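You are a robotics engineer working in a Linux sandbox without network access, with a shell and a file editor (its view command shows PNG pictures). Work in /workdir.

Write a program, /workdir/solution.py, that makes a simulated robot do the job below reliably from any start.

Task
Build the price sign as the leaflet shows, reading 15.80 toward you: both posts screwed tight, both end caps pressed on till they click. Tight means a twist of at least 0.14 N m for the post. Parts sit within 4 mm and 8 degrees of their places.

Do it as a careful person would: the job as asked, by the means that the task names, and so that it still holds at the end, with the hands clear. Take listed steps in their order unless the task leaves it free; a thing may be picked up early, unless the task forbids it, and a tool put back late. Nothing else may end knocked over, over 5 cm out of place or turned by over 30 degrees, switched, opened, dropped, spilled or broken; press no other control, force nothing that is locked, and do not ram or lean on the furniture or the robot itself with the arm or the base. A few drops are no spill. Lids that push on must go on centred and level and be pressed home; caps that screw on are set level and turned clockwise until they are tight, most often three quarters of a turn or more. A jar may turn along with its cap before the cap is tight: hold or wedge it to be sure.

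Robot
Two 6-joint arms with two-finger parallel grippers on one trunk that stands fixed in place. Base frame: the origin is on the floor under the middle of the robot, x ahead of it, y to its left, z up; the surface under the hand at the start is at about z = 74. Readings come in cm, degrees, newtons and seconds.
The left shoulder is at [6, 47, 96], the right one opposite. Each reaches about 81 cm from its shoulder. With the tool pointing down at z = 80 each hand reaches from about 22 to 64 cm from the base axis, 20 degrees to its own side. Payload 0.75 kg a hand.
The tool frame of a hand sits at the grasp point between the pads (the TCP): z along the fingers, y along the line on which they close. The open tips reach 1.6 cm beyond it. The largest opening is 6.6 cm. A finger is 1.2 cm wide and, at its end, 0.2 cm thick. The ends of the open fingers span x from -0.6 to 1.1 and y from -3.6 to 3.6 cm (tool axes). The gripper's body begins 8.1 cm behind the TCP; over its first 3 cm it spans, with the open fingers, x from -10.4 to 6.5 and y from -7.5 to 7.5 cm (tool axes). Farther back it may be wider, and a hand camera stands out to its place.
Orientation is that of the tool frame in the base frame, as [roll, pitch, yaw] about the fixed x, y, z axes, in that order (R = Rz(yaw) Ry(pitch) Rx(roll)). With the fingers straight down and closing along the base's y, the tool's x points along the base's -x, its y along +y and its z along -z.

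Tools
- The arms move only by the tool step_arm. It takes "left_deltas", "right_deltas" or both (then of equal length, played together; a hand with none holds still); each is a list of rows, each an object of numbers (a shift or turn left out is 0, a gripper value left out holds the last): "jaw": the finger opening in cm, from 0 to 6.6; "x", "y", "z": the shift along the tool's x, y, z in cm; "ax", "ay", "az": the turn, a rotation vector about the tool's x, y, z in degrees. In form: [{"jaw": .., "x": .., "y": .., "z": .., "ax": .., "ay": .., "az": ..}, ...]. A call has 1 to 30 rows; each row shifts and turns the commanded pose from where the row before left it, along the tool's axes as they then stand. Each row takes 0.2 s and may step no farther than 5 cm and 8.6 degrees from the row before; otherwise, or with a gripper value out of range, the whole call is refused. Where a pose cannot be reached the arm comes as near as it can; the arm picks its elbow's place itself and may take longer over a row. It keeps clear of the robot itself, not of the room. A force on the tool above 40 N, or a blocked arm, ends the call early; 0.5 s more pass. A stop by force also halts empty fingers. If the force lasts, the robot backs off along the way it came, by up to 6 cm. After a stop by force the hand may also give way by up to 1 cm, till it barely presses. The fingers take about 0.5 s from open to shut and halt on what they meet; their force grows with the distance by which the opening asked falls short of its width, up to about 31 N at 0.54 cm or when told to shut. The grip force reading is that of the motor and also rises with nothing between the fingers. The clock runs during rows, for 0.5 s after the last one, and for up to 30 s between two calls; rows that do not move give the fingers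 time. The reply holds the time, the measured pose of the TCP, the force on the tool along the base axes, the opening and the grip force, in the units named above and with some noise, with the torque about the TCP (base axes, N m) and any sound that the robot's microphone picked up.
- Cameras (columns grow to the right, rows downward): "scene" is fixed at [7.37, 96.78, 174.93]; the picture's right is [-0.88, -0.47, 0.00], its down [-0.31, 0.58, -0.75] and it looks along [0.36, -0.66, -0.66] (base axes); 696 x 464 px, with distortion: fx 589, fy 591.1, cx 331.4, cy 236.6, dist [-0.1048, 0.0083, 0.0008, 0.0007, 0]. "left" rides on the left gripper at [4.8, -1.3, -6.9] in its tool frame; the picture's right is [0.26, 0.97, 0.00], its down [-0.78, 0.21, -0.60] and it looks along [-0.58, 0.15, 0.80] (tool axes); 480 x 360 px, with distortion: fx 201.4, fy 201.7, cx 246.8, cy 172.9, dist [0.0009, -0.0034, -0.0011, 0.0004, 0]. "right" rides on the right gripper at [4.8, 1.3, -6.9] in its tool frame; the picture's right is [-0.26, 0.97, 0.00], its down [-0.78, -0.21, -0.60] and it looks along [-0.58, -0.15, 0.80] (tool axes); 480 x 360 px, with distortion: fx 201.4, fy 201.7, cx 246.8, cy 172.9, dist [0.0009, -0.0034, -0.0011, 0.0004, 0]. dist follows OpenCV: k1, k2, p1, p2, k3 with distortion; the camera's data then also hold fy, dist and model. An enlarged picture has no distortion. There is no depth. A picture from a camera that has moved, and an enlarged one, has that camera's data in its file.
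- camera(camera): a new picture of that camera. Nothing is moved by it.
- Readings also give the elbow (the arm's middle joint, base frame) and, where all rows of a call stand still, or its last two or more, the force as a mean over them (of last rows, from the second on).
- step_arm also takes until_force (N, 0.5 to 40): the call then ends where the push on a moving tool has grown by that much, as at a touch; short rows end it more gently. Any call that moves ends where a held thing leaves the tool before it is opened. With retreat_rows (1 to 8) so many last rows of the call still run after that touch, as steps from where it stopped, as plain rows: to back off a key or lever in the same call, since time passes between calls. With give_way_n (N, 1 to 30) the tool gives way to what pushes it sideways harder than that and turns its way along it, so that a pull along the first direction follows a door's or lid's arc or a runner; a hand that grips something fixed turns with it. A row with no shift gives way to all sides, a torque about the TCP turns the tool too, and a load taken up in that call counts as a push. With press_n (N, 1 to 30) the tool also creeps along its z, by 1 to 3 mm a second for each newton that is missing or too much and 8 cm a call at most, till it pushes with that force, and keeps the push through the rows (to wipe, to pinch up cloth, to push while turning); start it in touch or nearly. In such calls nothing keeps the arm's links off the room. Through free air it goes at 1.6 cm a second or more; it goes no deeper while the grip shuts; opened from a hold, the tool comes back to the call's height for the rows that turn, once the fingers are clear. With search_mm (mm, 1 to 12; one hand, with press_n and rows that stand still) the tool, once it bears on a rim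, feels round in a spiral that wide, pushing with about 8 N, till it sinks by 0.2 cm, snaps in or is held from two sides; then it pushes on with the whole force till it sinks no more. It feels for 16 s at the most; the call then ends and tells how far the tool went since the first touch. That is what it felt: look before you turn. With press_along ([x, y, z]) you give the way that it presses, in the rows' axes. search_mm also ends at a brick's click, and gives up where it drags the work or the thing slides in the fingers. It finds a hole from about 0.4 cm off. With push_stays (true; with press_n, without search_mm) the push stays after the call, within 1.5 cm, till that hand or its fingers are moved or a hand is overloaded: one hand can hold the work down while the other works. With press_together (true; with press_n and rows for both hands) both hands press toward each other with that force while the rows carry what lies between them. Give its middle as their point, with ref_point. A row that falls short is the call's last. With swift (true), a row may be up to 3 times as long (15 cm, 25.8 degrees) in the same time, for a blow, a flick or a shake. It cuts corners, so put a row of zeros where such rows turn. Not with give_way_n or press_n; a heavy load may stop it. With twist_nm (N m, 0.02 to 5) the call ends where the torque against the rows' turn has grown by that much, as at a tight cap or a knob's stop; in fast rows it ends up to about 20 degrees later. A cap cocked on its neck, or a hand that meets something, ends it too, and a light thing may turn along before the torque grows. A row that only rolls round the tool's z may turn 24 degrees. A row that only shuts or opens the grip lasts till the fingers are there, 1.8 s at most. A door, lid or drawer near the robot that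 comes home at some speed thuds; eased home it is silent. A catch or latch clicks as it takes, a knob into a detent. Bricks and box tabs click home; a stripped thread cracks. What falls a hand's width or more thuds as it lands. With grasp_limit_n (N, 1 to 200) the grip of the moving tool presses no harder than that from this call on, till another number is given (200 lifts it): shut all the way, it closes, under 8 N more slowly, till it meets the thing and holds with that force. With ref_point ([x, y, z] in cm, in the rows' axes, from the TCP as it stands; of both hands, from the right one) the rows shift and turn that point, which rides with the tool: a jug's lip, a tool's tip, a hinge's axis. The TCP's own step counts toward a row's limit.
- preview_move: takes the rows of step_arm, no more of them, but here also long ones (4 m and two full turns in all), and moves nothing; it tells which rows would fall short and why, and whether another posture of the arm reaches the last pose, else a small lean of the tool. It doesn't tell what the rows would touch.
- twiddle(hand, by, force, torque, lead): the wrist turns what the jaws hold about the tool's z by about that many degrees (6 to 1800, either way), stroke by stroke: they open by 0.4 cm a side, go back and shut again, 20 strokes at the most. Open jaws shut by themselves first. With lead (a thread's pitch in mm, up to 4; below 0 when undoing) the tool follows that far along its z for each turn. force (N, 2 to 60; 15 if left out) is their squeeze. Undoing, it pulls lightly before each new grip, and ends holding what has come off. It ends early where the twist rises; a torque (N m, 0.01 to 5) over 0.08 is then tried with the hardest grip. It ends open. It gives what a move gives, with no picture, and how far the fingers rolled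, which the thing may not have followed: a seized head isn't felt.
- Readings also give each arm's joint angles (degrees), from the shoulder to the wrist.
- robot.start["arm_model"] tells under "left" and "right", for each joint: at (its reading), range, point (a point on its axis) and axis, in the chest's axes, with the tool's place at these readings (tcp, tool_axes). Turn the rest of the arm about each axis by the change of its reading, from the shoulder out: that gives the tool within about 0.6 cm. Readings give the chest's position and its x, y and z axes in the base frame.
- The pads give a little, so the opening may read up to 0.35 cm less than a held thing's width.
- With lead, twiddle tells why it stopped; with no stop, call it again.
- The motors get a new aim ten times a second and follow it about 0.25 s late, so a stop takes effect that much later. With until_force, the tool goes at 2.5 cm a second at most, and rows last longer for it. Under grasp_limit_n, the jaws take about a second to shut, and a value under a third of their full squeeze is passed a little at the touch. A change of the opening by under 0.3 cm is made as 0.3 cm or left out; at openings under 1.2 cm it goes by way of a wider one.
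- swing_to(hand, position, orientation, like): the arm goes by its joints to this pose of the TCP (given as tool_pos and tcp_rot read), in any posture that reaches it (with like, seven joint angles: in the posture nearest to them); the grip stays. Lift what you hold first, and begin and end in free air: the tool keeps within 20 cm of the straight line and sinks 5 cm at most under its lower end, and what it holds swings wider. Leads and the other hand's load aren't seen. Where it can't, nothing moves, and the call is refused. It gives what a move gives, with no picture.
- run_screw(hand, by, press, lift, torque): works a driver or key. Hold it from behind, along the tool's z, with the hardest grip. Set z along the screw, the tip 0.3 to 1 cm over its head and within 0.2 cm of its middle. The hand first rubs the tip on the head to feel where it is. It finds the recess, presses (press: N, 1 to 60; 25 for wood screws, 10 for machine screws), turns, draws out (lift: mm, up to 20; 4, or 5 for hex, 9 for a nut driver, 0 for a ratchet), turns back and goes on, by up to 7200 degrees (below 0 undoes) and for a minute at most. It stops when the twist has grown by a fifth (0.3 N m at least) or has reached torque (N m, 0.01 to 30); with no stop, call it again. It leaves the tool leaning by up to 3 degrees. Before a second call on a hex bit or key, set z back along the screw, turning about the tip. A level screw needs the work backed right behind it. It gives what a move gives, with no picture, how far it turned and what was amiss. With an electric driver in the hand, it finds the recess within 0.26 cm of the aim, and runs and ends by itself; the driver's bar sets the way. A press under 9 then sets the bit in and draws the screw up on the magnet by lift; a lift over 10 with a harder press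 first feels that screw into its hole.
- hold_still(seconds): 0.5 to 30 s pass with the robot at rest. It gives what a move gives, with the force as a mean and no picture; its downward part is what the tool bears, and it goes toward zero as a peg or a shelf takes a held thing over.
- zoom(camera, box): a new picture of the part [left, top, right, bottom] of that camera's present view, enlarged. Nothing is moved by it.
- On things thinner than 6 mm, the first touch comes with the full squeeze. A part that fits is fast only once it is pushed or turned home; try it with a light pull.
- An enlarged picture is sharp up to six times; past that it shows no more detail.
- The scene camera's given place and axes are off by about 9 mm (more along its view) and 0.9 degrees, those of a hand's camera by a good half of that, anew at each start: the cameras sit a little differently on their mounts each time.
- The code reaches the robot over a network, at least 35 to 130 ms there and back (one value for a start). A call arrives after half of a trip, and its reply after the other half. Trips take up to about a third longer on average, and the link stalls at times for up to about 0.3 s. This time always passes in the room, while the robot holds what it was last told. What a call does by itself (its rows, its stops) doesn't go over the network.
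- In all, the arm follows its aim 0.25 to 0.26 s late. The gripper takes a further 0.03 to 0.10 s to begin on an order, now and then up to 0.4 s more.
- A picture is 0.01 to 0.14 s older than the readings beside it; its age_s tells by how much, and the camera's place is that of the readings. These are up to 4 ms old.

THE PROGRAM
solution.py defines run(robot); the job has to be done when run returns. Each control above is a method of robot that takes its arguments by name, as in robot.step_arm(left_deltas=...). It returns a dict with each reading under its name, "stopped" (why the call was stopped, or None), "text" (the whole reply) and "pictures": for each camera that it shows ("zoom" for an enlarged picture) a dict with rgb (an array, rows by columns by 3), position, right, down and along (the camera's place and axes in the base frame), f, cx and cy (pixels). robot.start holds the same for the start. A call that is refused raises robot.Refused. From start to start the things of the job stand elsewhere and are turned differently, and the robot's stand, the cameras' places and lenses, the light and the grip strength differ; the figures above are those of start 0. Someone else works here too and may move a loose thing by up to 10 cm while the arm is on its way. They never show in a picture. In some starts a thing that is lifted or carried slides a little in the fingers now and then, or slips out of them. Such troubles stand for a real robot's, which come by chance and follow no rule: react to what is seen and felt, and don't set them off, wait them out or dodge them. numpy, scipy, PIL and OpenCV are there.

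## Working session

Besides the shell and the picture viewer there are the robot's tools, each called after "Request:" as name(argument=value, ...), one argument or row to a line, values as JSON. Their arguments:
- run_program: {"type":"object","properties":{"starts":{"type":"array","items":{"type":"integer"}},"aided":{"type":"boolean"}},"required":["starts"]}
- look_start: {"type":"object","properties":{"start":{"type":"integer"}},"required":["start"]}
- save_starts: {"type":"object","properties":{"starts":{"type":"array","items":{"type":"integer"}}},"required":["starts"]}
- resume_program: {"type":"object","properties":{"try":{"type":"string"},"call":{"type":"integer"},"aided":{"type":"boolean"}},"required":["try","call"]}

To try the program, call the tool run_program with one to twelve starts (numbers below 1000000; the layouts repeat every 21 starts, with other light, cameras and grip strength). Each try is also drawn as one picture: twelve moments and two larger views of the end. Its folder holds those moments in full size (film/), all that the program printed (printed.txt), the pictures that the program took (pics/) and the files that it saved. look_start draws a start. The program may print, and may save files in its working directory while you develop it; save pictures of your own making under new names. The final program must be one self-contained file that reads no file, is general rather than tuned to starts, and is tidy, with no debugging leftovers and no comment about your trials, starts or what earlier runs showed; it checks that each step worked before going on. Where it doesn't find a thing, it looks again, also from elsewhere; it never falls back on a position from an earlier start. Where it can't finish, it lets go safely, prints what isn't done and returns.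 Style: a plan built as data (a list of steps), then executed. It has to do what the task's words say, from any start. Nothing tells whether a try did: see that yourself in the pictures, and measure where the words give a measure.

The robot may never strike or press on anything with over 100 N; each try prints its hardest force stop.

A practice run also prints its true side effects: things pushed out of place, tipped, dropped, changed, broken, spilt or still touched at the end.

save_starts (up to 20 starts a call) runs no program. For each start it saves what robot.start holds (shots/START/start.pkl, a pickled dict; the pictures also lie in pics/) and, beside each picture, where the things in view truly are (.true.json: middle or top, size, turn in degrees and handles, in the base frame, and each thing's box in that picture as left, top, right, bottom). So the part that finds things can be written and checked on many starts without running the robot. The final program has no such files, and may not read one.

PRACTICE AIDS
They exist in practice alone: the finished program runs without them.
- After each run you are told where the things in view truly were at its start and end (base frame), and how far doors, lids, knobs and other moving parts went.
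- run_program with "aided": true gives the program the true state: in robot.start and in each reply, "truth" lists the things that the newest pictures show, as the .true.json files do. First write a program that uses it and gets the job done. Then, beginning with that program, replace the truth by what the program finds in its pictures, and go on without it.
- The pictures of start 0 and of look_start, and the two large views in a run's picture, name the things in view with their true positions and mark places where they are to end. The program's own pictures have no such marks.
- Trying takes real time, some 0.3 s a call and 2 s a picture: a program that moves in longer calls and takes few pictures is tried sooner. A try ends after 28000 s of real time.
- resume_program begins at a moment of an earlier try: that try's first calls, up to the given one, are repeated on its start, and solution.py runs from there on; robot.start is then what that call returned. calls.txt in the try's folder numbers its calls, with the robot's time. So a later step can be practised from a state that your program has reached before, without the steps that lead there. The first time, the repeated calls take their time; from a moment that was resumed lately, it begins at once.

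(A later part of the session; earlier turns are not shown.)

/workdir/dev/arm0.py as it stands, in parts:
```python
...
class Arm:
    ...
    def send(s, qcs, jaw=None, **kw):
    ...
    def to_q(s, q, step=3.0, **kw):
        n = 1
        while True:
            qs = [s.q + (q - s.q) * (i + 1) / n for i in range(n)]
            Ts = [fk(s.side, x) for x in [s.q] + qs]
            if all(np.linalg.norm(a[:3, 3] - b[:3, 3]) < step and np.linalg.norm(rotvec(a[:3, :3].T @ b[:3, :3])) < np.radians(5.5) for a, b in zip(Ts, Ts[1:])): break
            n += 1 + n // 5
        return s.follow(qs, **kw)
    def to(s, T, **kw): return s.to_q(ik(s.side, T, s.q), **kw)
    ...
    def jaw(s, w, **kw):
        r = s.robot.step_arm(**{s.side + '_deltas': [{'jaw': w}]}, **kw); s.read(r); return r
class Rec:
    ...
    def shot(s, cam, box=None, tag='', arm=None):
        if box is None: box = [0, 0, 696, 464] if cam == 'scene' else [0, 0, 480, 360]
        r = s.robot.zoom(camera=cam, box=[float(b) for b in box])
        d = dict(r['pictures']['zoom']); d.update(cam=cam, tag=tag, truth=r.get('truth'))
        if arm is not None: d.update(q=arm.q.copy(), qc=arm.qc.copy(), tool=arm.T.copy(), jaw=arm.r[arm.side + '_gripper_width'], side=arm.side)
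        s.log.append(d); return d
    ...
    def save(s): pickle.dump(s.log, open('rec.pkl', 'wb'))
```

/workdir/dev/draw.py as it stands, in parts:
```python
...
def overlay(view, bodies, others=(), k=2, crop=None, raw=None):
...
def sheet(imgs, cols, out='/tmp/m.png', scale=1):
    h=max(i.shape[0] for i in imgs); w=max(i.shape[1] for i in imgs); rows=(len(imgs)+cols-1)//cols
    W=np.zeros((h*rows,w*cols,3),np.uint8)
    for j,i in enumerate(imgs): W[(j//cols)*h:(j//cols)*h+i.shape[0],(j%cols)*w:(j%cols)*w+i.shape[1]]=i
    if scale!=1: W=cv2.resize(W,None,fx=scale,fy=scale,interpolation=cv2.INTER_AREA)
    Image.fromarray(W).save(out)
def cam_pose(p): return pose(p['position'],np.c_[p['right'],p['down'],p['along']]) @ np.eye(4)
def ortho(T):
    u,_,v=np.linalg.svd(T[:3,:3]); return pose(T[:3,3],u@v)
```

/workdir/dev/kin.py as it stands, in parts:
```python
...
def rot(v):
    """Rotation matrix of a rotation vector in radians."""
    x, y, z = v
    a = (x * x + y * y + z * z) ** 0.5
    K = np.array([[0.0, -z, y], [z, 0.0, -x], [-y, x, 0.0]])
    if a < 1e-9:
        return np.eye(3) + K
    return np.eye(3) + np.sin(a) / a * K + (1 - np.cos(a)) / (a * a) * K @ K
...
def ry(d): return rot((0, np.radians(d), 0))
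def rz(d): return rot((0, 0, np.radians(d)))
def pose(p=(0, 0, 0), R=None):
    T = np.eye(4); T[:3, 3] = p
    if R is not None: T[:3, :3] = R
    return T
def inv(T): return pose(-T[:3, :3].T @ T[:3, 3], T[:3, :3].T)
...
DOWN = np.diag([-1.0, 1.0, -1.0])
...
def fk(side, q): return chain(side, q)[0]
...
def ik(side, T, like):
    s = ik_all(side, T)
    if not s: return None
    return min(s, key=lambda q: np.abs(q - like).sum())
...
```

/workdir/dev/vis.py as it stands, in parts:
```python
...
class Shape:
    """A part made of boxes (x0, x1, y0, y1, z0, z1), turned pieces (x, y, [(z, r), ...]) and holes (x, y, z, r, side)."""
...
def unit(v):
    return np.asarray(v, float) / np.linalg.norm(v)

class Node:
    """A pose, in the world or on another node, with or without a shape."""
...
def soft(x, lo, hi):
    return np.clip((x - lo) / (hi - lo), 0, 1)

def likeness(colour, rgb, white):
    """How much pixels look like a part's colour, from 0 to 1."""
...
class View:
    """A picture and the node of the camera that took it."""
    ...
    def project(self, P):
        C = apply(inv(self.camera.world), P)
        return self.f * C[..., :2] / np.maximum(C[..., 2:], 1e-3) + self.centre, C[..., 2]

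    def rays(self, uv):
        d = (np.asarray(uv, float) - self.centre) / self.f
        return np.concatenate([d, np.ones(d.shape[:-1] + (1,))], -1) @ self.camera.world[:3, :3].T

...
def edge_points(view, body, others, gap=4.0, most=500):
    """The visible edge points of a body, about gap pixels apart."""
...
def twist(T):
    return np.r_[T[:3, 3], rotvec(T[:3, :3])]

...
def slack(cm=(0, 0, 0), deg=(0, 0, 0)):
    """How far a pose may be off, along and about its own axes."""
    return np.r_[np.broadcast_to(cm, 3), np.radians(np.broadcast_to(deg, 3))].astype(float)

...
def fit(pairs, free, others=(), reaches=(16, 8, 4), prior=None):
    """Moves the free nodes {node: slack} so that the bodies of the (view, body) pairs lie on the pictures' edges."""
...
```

View /tmp/m.png

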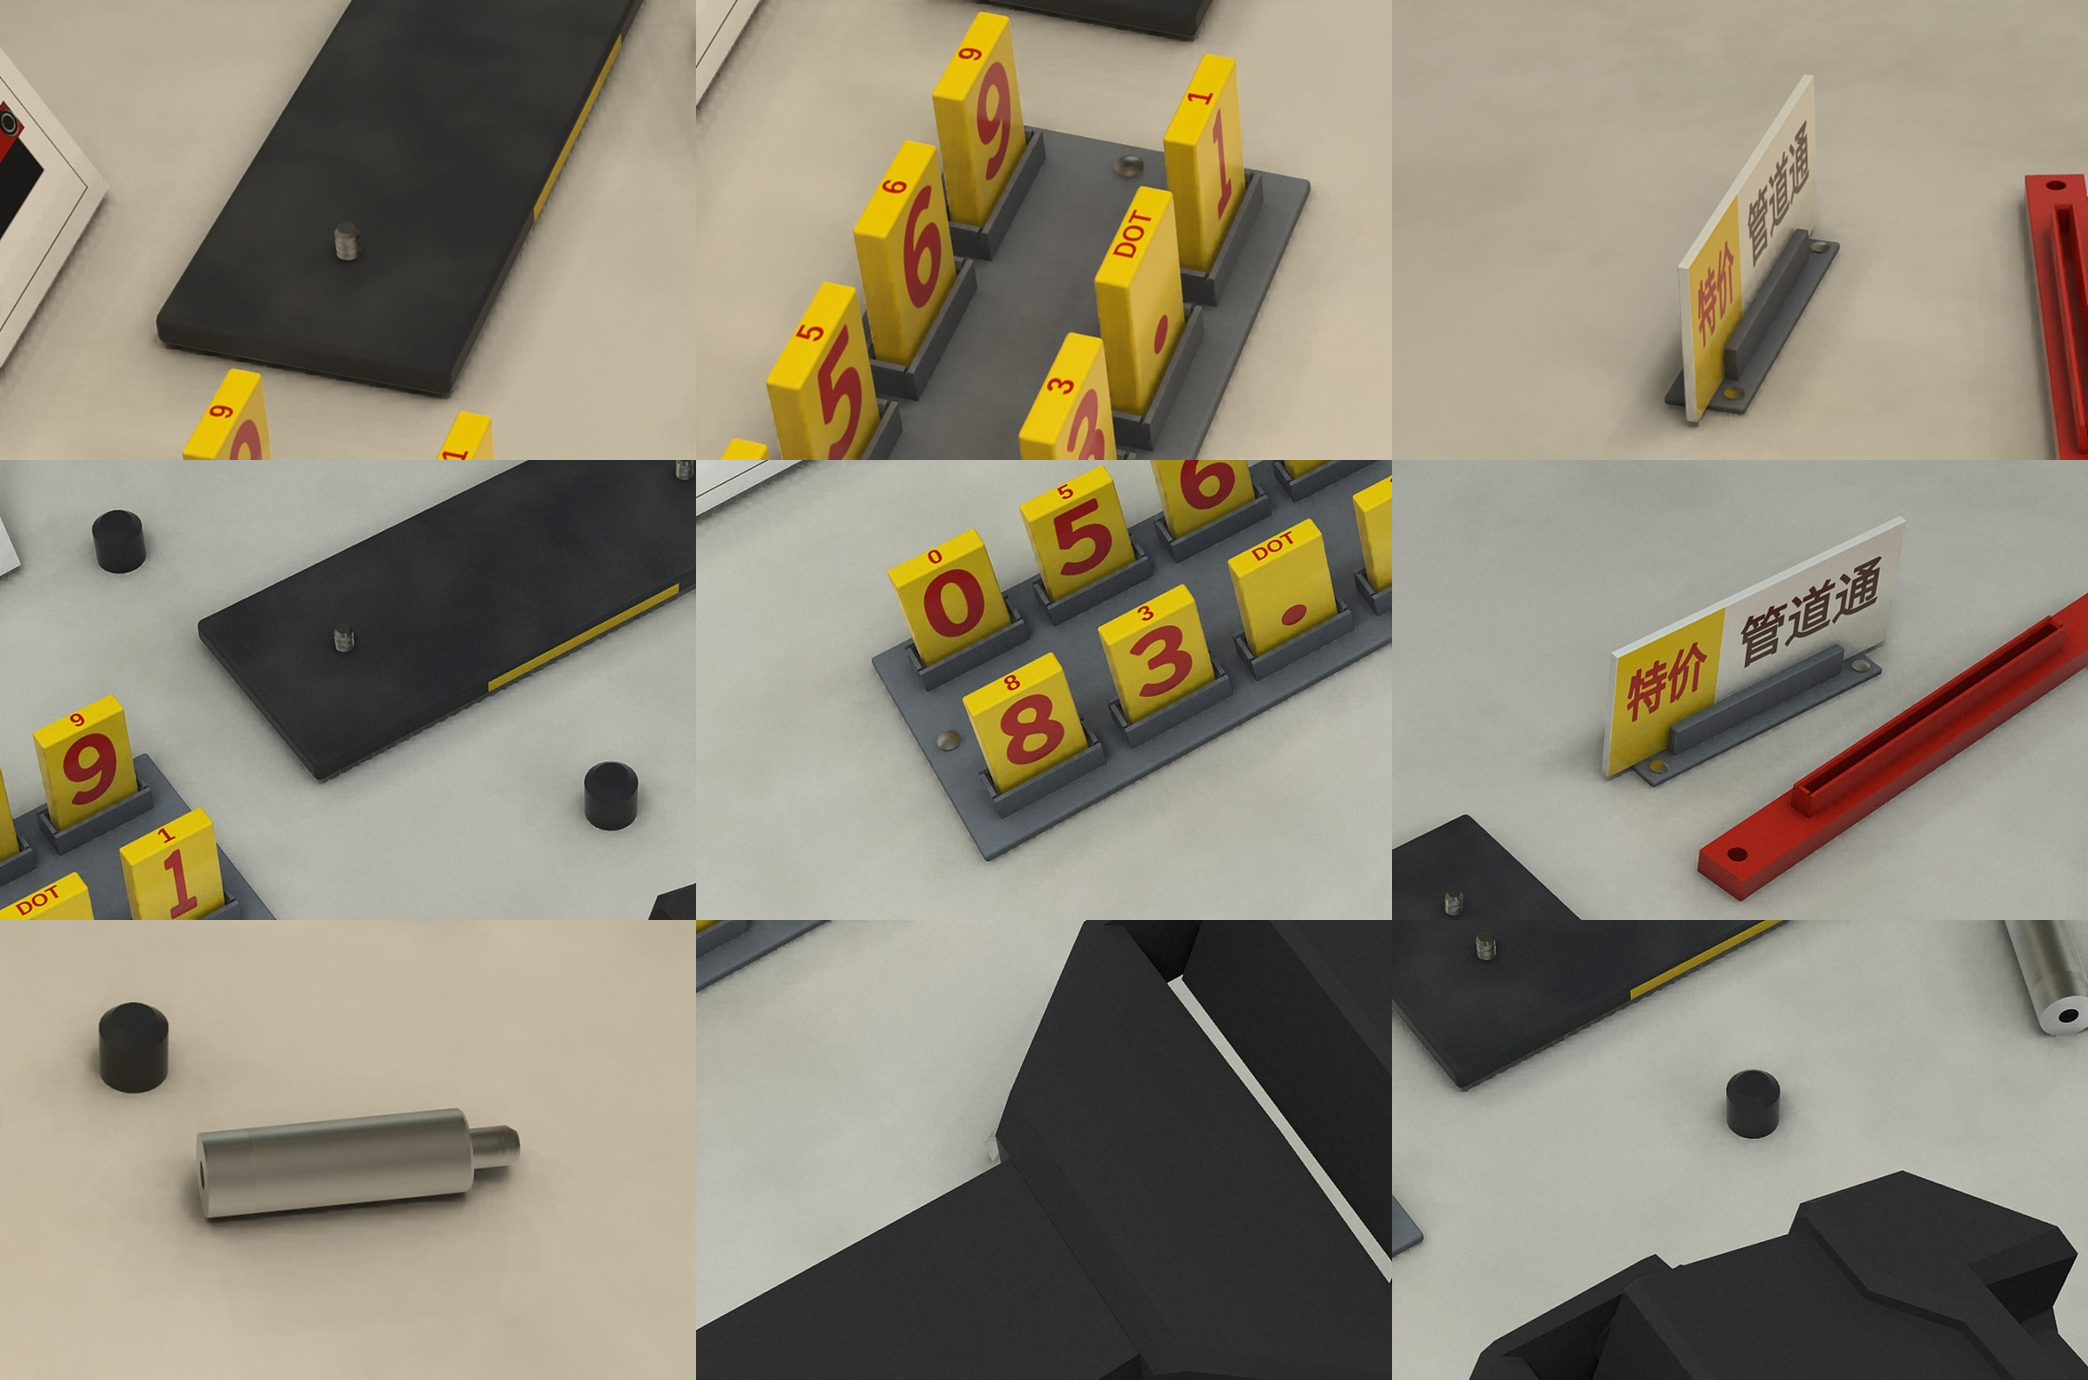

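```bash
cd /workdir; cat >> dev/vis.py << 'EOF'

def colour_map(view, colour):
    if colour == 'metal':
        level = view.rgb.sum(2) / view.white.sum()
        return likeness(colour, view.rgb, view.white) * (1 - soft(level, 0.55, 0.95)) * (0.5 + 0.5 * soft(level, 0.15, 0.3))
    return likeness(colour, view.rgb, view.white)

def best_shift(view, bodies, radius, others=()):
    """The shift in the picture, in pixels, that lays the bodies' outlines on their colours' borders, and its score."""
    k = min(1.0, 18.0 / radius)
    r = int(radius * k) + 1
    grid = np.arange(-r, r + 1)
    score, count, maps = np.zeros((2 * r + 1, 2 * r + 1)), 0, {}
    for body in bodies:
        colour = body.shape.colour
        if colour not in maps:
            m = cv2.GaussianBlur(cv2.resize(colour_map(view, colour), None, fx=k, fy=k, interpolation=cv2.INTER_AREA), (0, 0), 1.0)
            seen = cv2.erode(cv2.resize(1 - np.sign(view.blind), m.shape[::-1]), np.ones((3, 3)))
            maps[colour] = [np.pad(cv2.Sobel(m, cv2.CV_32F, 1 - a, a) * seen / 2.5, r + 1) for a in (0, 1)]
        pts = edge_points(view, body, others, gap=2.0 / k, most=400)
        uv, n = (pts['uv'][pts['outer']] + 0.5) * k - 0.5, pts['n'][pts['outer']]
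        u, v = (np.round(uv).astype(int) + r + 1).T
        rows, cols = v[:, None, None] + grid[:, None], u[:, None, None] + grid
        gx, gy = maps[colour][0][rows, cols], maps[colour][1][rows, cols]
        nx, ny = n[:, 0, None, None], n[:, 1, None, None]
        score += np.clip(-(nx * gx + ny * gy) - np.abs(nx * gy - ny * gx), 0, 0.7).sum(0) / 0.7
        count += len(u)
    j, i = np.unravel_index(np.argmax(score * (1 - 0.1 * (grid[:, None] ** 2 + grid ** 2) / r ** 2)), score.shape)
    return np.array([grid[i], grid[j]]) / k, score[j, i] / max(count, 1)

def aim(view, node, point, shift):
    """Turns a node about its camera so that a point appears shifted by so many pixels."""
    uv = view.project(point)[0]
    a, b = unit(view.rays(uv + shift)), unit(view.rays(uv))
    turn = pose(view.camera.at) @ pose(R=rot(np.cross(a, b))) @ pose(-view.camera.at)
    node.T = node.T @ inv(node.world) @ turn @ node.world
EOF
cat > dev/models.py << 'EOF'
from vis import *
def slab(length, width, z0, z1, x=0.0, y=0.0):
    return (x - length / 2, x + length / 2, y - width / 2, y + width / 2, z0, z1)
def pocket(length, width, wall, z0, z1, x=0.0, y=0.0):
    return [slab(length + 2 * wall, wall, z0, z1, x, y + s * (width + wall) / 2) for s in (-1, 1)] + \
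           [slab(wall, width, z0, z1, x + s * (length + wall) / 2, y) for s in (-1, 1)]
STUD = 9.0
BASE = Shape('black', [slab(27, 10, 0, 1.2)])
STUDS = Shape('metal', lathes=[(s * STUD, 0, [(1.2, 0.4), (2.35, 0.4), (2.5, 0.28)]) for s in (-1, 1)], step=0.1)
POST = Shape('metal', lathes=[(0, 0, [(0, 1.25), (8.0, 1.25), (8.0, 0.6), (9.3, 0.6), (9.6, 0.4)])], holes=[(0, 0, 0, 0.45, -1)])
CAP = Shape('black', lathes=[(0, 0, [(0, 1.1), (1.8, 1.1), (2.2, 0.65)])], step=0.12)
TILE = Shape('yellow', [slab(3.6, 1.0, 0, 6.2)])
CARD = Shape('white', [slab(18, 0.5, 0, 7.5)])
STAND = Shape('grey', [slab(15, 3.6, 0, 0.4)] + [slab(11, 0.6, 0.4, 2.0, y=s * 0.65) for s in (-1, 1)])
RACK_SLOTS = [(x, y) for y in (-3.5, 3.5) for x in (-8.1, -2.7, 2.7, 8.1)]
RACK = Shape('grey', [slab(24.2, 11.6, 0, 0.5)] + [b for x, y in RACK_SLOTS for b in pocket(3.8, 1.2, 0.25, 0.5, 1.7, x, y)], step=0.3)
PIN = 13.5
SLOTS = [-6.2 + 4.15 * i for i in range(5)]
FRAME = Shape('red', [slab(29, 2.8, 0, 2.0), slab(1.6, 2.4, 2.0, 8.4, -PIN), slab(1.6, 2.4, 2.0, 8.4, PIN), slab(3.6, 1.0, 2.0, 8.2, -10.4)]
              + [slab(21.0, 0.25, 2.0, 3.2, SLOTS[2], s * 0.75) for s in (-1, 1)] + [slab(0.3, 1.25, 2.0, 3.2, SLOTS[0] + 4.15 * (i - 0.5)) for i in range(6)],
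              lathes=[(s * PIN, 0, [(8.4, 0.4), (10.7, 0.4), (11.1, 0.22)]) for s in (-1, 1)])
RAIL = Shape('red', [slab(29.4, 2.8, 0, 1.4)] + pocket(18.4, 0.8, 0.25, 1.4, 2.8), holes=[(s * PIN, 0, 1.4, 0.47, 1) for s in (-1, 1)])
EOF
cat > dev/t_geo.py << 'EOF'
import sys,pickle; sys.path.insert(0,'/workdir/dev')
from draw import *
import models as M
np.set_printoptions(precision=2,suppress=True,linewidth=200)
def setup(run):
    L=pickle.load(open(f'runs/{run}/rec.pkl','rb'))
    tr={}
    for t in L[0]['truth']: tr.setdefault(t['name'],[]).append(t)
    cam=Node('cam',ortho(cam_pose(L[0])))
    V=[View(L[0],cam)]; V+=[View(d,cam,V[0].white) for d in L[1:]]
    card=np.array(tr['offer card'][0]['centre']); card[2]=74
    b=card+[-4,30,0]
    N={}
    N['base']=Node('base',pose(b,rz(-90)),M.BASE); N['studs']=Node('studs',pose(),M.STUDS,N['base'])
    N['rack']=Node('rack',pose(b+[-5,30,0],rz(-90)),M.RACK)
    tiles=[Node('t',pose((x,y,0.5)),M.TILE,N['rack']) for x,y in M.RACK_SLOTS]
    N['stand']=Node('stand',pose(card,rz(-90)),M.STAND); N['card']=Node('card',pose((0,0,0.4)),M.CARD,N['stand'])
    for n,s in (('sign frame',M.FRAME),('top rail',M.RAIL)):
        t=tr[n][0]; N[n]=Node(n,pose(t['centre'][:2]+[74],rz(t['yaw'])),s)
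    for i,t in enumerate(tr['end cap']): N[f'cap{i}']=Node('cap',pose(t['centre'][:2]+[74]),M.CAP)
    for i,t in enumerate(tr['post']):
        N[f'pl{i}']=Node('pl',pose(t['centre'][:2]+[75.25],rz(t['yaw'])))
        N[f'post{i}']=Node('post',pose((-4.8,0,0),ry(90)),M.POST,N[f'pl{i}'])
    allb=[n for n in N.values() if n.shape]+tiles
    s,sc=best_shift(V[0],tiles+[N['base'],N['sign frame']],25,allb); aim(V[0],cam,b,s)
    home={cam:ortho(cam_pose(L[0]))}
    fit([(V[0],t) for t in tiles+[N['base'],N['sign frame'],N['top rail']]],{cam:slack(1.5,1.5)},allb,(8,4),home)
    pl=slack((.1,.1,0),(0,0,.6))
    pairs=[(V[i],t) for t in tiles for i in (4,5,6)]+[(V[i],N['base']) for i in (1,2,3)]+[(V[i],N['sign frame']) for i in (8,9,10)]+[(V[i],N['top rail']) for i in (11,12,13)]
    fit(pairs,{cam:slack(1.5,1.5),N['sign frame']:pl,N['top rail']:pl},allb,(12,6,4),home)
    print(run,'cam err',twist(inv(home[cam])@cam.T)*[1,1,1,57,57,57])
    return L,V,N,tiles,allb,cam
if __name__=='__main__':
    L,V,N,tiles,allb,cam=setup(sys.argv[1])
    sheet([overlay(V[int(i)],allb,allb,k=1.4) for i in sys.argv[2:]],2)
EOF
time python3 dev/t_geo.py 008_start7 3 6 7 8 12 15
```

```text
008_start7 cam err [ 0.36 -0.17 -0.52 -1.   -0.43 -0.1 ]
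real	0m4.672s
user	0m3.946s
sys	0m0.268s
```

View /tmp/m.png

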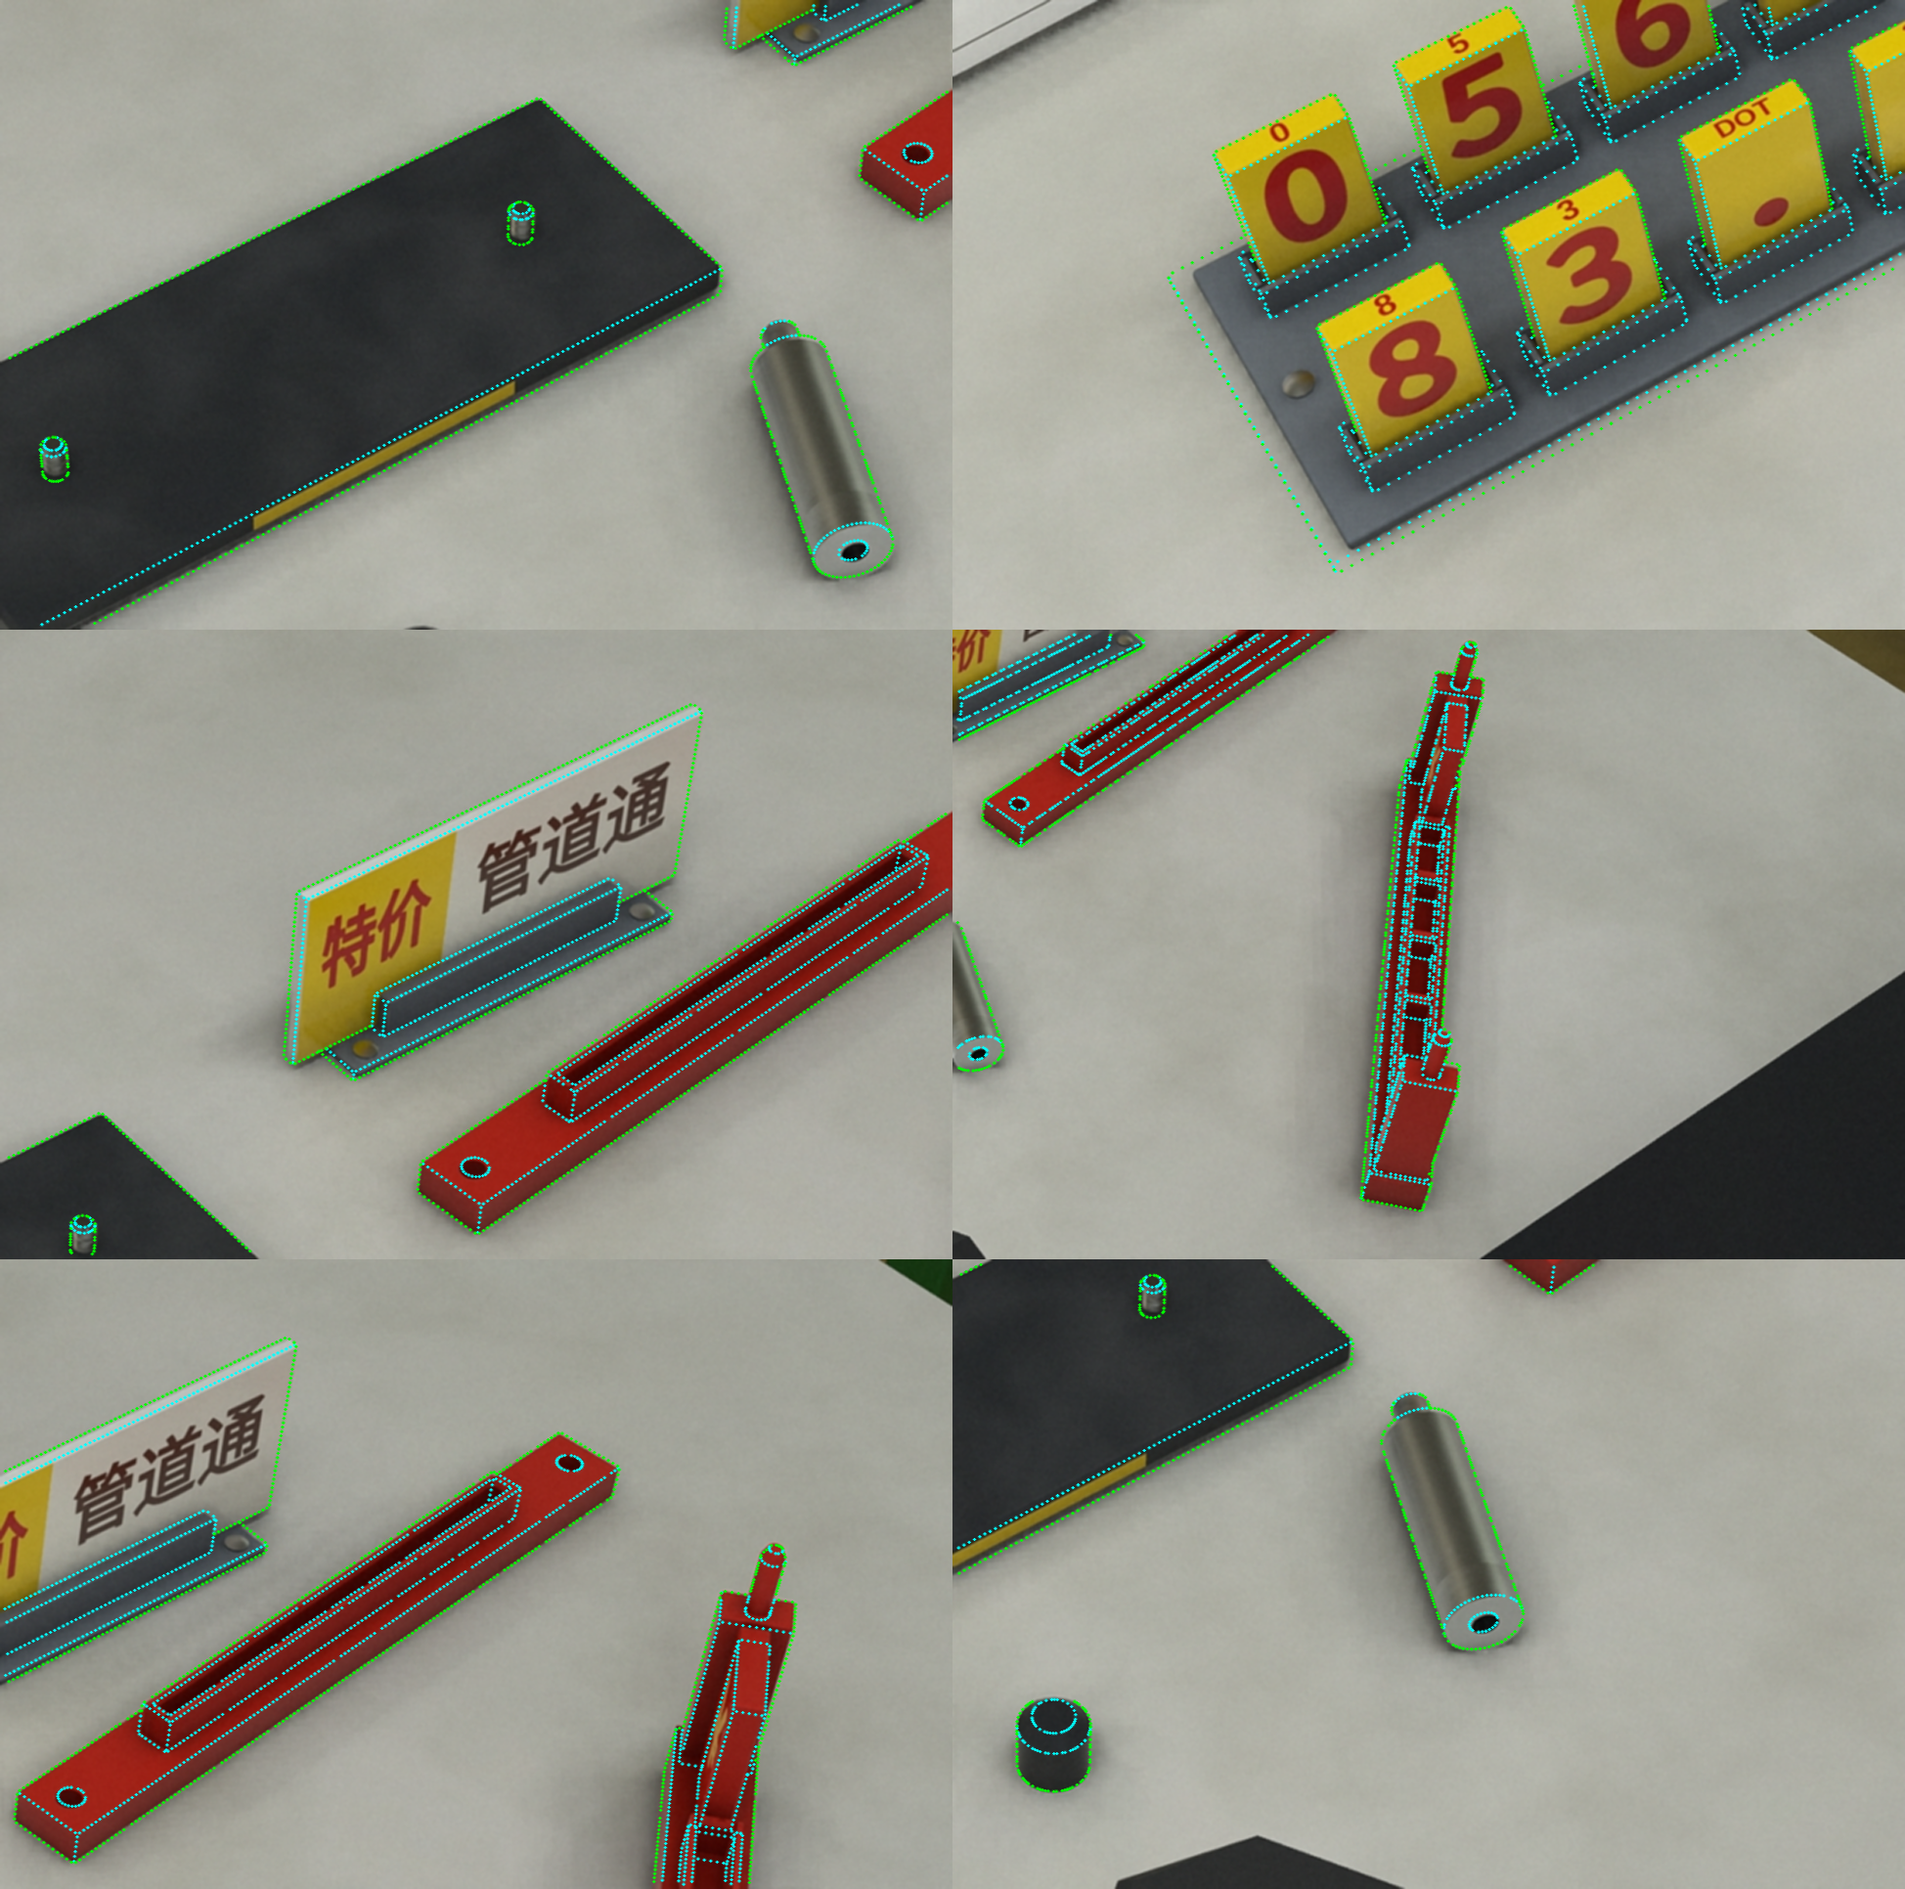

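```bash
cd /workdir; cat > solution.py << 'EOF'
import sys, pickle; sys.path.insert(0,'/workdir/dev')
from arm0 import *
from vis import unit
def tool_for(side, cam_at, target, roll=0):
    """tool pose whose camera is at cam_at and sees target at a point 15 deg above picture centre"""
    pass
def run(robot):
    rng=np.random.default_rng(int(robot.start['left_tool_pos'][0]*100))
    L,R=Arm(robot,'left'),Arm(robot,'right'); rec=Rec(robot)
    tr={}
    for t in robot.start['truth']: tr.setdefault(t['name'],[]).append(t)
    card=np.array(tr['offer card'][0]['centre']); base=card+[-4,30,-3]; rack=base+[-5,30,2]
    park=np.array([-85,-20,110,0,90,0.])
    R.to_q(park); 
    # fingers
    for A,sg in ((L,1),(R,-1)):
        A.to(pose((40,62*sg,92),DOWN))
        for w in (6.6,4.5,2.5,1.0,0):
            A.jaw(w); A.send([A.qc]*2); rec.shot(A.side,tag='fing',arm=A); rec.shot(A.side,[120,60,360,240] if w>3 else [190,80,320,178],tag='fingz',arm=A)
        A.jaw(6.6)
    for A,O,targets in ((L,R,[rack,rack,(rack+base)/2]),(R,L,[np.array(tr['sign frame'][0]['centre']),np.array(tr['top rail'][0]['centre'])])):
        O.to_q(park); A.to(pose((35,30*(1 if A is L else -1),102),DOWN))
        n=0
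        while n<26:
            tg=targets[rng.integers(len(targets))]
            Rm=rot(rng.normal(size=3)*[.3,.3,0])@rz(rng.uniform(-130,130))@DOWN
            d=Rm@unit([-0.25,0,1]); T=pose(tg-d*rng.uniform(12,24)+rng.normal(size=3)*1.5,Rm)
            q=ik(A.side,T,A.q)
            if q is None or T[2,3]<(88 if A is L else 91) or T[0,3]>base[0]+2 or abs(q[3])>80 or q[4]<20 or q[4]>115 or abs(q[5])>165 or q[2]<30: continue
            if min(fk(A.side,A.q+(q-A.q)*f)[2,3] for f in np.linspace(0,1,9))<87: continue
            A.to_q(q); A.send([A.qc]*2); rec.shot(A.side,tag='cal',arm=A); n+=1
            if n%4==0:
                for d in (1,-1):
                    A.to_q(A.q+d*np.array([2,-2,-2,4,4,4.])); A.to_q(q); A.send([A.qc]*2); rec.shot(A.side,tag='cal',arm=A)
    rec.save()
EOF
```

```text
(no output)
```

Request:
run_program(
  starts=[15,13],
  aided=true,
)

```text
start 15: the program crashed; ended at 81 s after 67 calls; force stops 0; side effects: none; picture: runs/010_start15/film.png
truly, at the start (base frame, cm): sign frame middle [38.1, -23.9, 79.5], turned -103.0 degrees; figure one tile middle [46.5, 31.9, 77.6], turned -90.0 degrees; figure five tile middle [53.5, 42.7, 77.6], turned -90.0 degrees; point tile middle [46.5, 37.3, 77.6], turned -90.0 degrees; figure eight tile middle [46.5, 48.1, 77.6], turned -90.0 degrees; figure zero tile middle [53.5, 48.1, 77.6], turned -90.0 degrees; top rail middle [46.8, -20.6, 75.4], turned -92.0 degrees; offer card middle [59.0, -20.0, 78.1], turned -90.0 degrees; post middle [69.8, 12.6, 75.2], turned 42.0 degrees; post middle [35.1, 5.6, 75.2], turned 10.0 degrees; end cap middle [40.4, 18.8, 75.1], turned 157.0 degrees; end cap middle [36.7, 10.9, 75.1], turned -16.0 degrees; sign base middle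 [55.0, 10.0, 75.2], turned -90.0 degrees
truly, at the end (base frame, cm): sign frame middle [38.1, -23.9, 79.5], turned -103.0 degrees; figure one tile middle [46.5, 31.9, 77.6], turned -90.0 degrees; figure five tile middle [53.5, 42.7, 77.6], turned -90.0 degrees; point tile middle [46.5, 37.3, 77.6], turned -90.0 degrees; figure eight tile middle [46.5, 48.1, 77.6], turned -90.0 degrees; figure zero tile middle [53.5, 48.1, 77.6], turned -90.0 degrees; top rail middle [46.8, -20.6, 75.4], turned -92.0 degrees; offer card middle [59.0, -20.0, 78.1], turned -90.0 degrees; post middle [69.8, 12.6, 75.2], turned 42.0 degrees; post middle [35.1, 5.6, 75.2], turned 10.0 degrees; end cap middle [40.4, 18.8, 75.1], turned 157.0 degrees; end cap middle [36.7, 10.9, 75.1], turned -16.0 degrees; figure six tile middle [53.5, 37.3, 77.6], turned -90.0 degrees; figure nine tile middle [53.5, 31.9, 77.6], turned -90.0 degrees; figure three tile middle [46.5, 42.7, 77.6], turned -90.0 degrees; sign base middle [55.0, 10.0, 75.2], turned -90.0 degrees
Traceback (most recent call last):
  File "solution.py", line 34, in run
    A.to_q(A.q+d*np.array([2,-2,-2,4,4,4.])); A.to_q(q); A.send([A.qc]*2); rec.shot(A.side,tag='cal',arm=A)
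                                              ~~~~~~^^^
  File "/workdir/dev/arm0.py", line 38, in to_q
    return s.follow(qs, **kw)
           ~~~~~~~~^^^^^^^^^^
  File "/workdir/dev/arm0.py", line 30, in follow
    return s.send(out, **kw)
           ~~~~~~^^^^^^^^^^^
  File "/workdir/dev/arm0.py", line 21, in send
    r = s.robot.step_arm(**{s.side + '_deltas': rows[i:i + 30]}, **kw); s.read(r)
Refused: row 1 steps farther than a row can; nothing moved

start 13: the program crashed; ended at 194 s after 146 calls; force stops 0; side effects: none; picture: runs/010_start13/film.png
truly, at the start (base frame, cm): sign frame middle [34.2, -18.2, 79.5], turned 90.0 degrees; figure one tile middle [46.5, 31.9, 77.6], turned -90.0 degrees; figure five tile middle [53.5, 42.7, 77.6], turned -90.0 degrees; point tile middle [46.5, 37.3, 77.6], turned -90.0 degrees; figure eight tile middle [46.5, 48.1, 77.6], turned -90.0 degrees; figure zero tile middle [53.5, 48.1, 77.6], turned -90.0 degrees; top rail middle [52.6, -23.6, 75.4], turned -93.0 degrees; offer card middle [59.0, -20.0, 78.1], turned -90.0 degrees; post middle [39.0, 15.7, 75.2], turned 173.0 degrees; post middle [43.4, -7.2, 75.2], turned 138.0 degrees; end cap middle [40.2, 31.5, 75.1], turned -167.0 degrees; end cap middle [32.0, 9.3, 75.1], turned -67.0 degrees; sign base middle [55.0, 10.0, 75.2], turned -90.0 degrees; figure nine tile middle [53.5, 31.9, 77.6], turned -90.0 degrees; figure six tile middle [53.5, 37.3, 77.6], turned -90.0 degrees; figure three tile middle [46.5, 42.7, 77.6], turned -90.0 degrees
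truly, at the end (base frame, cm): sign frame middle [34.2, -18.2, 79.5], turned 90.0 degrees; figure one tile middle [46.5, 31.9, 77.6], turned -90.0 degrees; figure five tile middle [53.5, 42.7, 77.6], turned -90.0 degrees; point tile middle [46.5, 37.3, 77.6], turned -90.0 degrees; figure eight tile middle [46.5, 48.1, 77.6], turned -90.0 degrees; figure zero tile middle [53.5, 48.1, 77.6], turned -90.0 degrees; top rail middle [52.6, -23.6, 75.4], turned -93.0 degrees; offer card middle [59.0, -20.0, 78.1], turned -90.0 degrees; post middle [39.0, 15.7, 75.2], turned 173.0 degrees; post middle [43.4, -7.2, 75.2], turned 138.0 degrees; end cap middle [40.2, 31.5, 75.1], turned -167.0 degrees; end cap middle [32.0, 9.3, 75.1], turned -67.0 degrees; figure nine tile middle [53.5, 31.9, 77.6], turned -90.0 degrees; figure six tile middle [53.5, 37.3, 77.6], turned -90.0 degrees; figure three tile middle [46.5, 42.7, 77.6], turned -90.0 degrees; sign base middle [55.0, 10.0, 75.2], turned -90.0 degrees
Traceback (most recent call last):
  File "solution.py", line 34, in run
    A.to_q(A.q+d*np.array([2,-2,-2,4,4,4.])); A.to_q(q); A.send([A.qc]*2); rec.shot(A.side,tag='cal',arm=A)
    ~~~~~~^^^^^^^^^^^^^^^^^^^^^^^^^^^^^^^^^^
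  File "/workdir/dev/arm0.py", line 38, in to_q
    return s.follow(qs, **kw)
           ~~~~~~~~^^^^^^^^^^
  File "/workdir/dev/arm0.py", line 30, in follow
    return s.send(out, **kw)
           ~~~~~~^^^^^^^^^^^
  File "/workdir/dev/arm0.py", line 21, in send
    r = s.robot.step_arm(**{s.side + '_deltas': rows[i:i + 30]}, **kw); s.read(r)
Refused: row 1 steps farther than a row can; nothing moved
```

```bash
cd /workdir; python3 - << 'EOF'
import sys,pickle; sys.path.insert(0,'dev')
from draw import *
L=pickle.load(open('runs/010_start15/rec.pkl','rb'))
print([(d['jaw']) for d in L[:20]])
sheet([L[i]['rgb'] for i in (0,2,4,6,1,3,5,7,10,14,15,19,20,24,60,66)],4)
EOF
```

```text
Traceback (most recent call last):
  File "<stdin>", line 3, in <module>
FileNotFoundError: [Errno 2] No such file or directory: 'runs/010_start15/rec.pkl'
```

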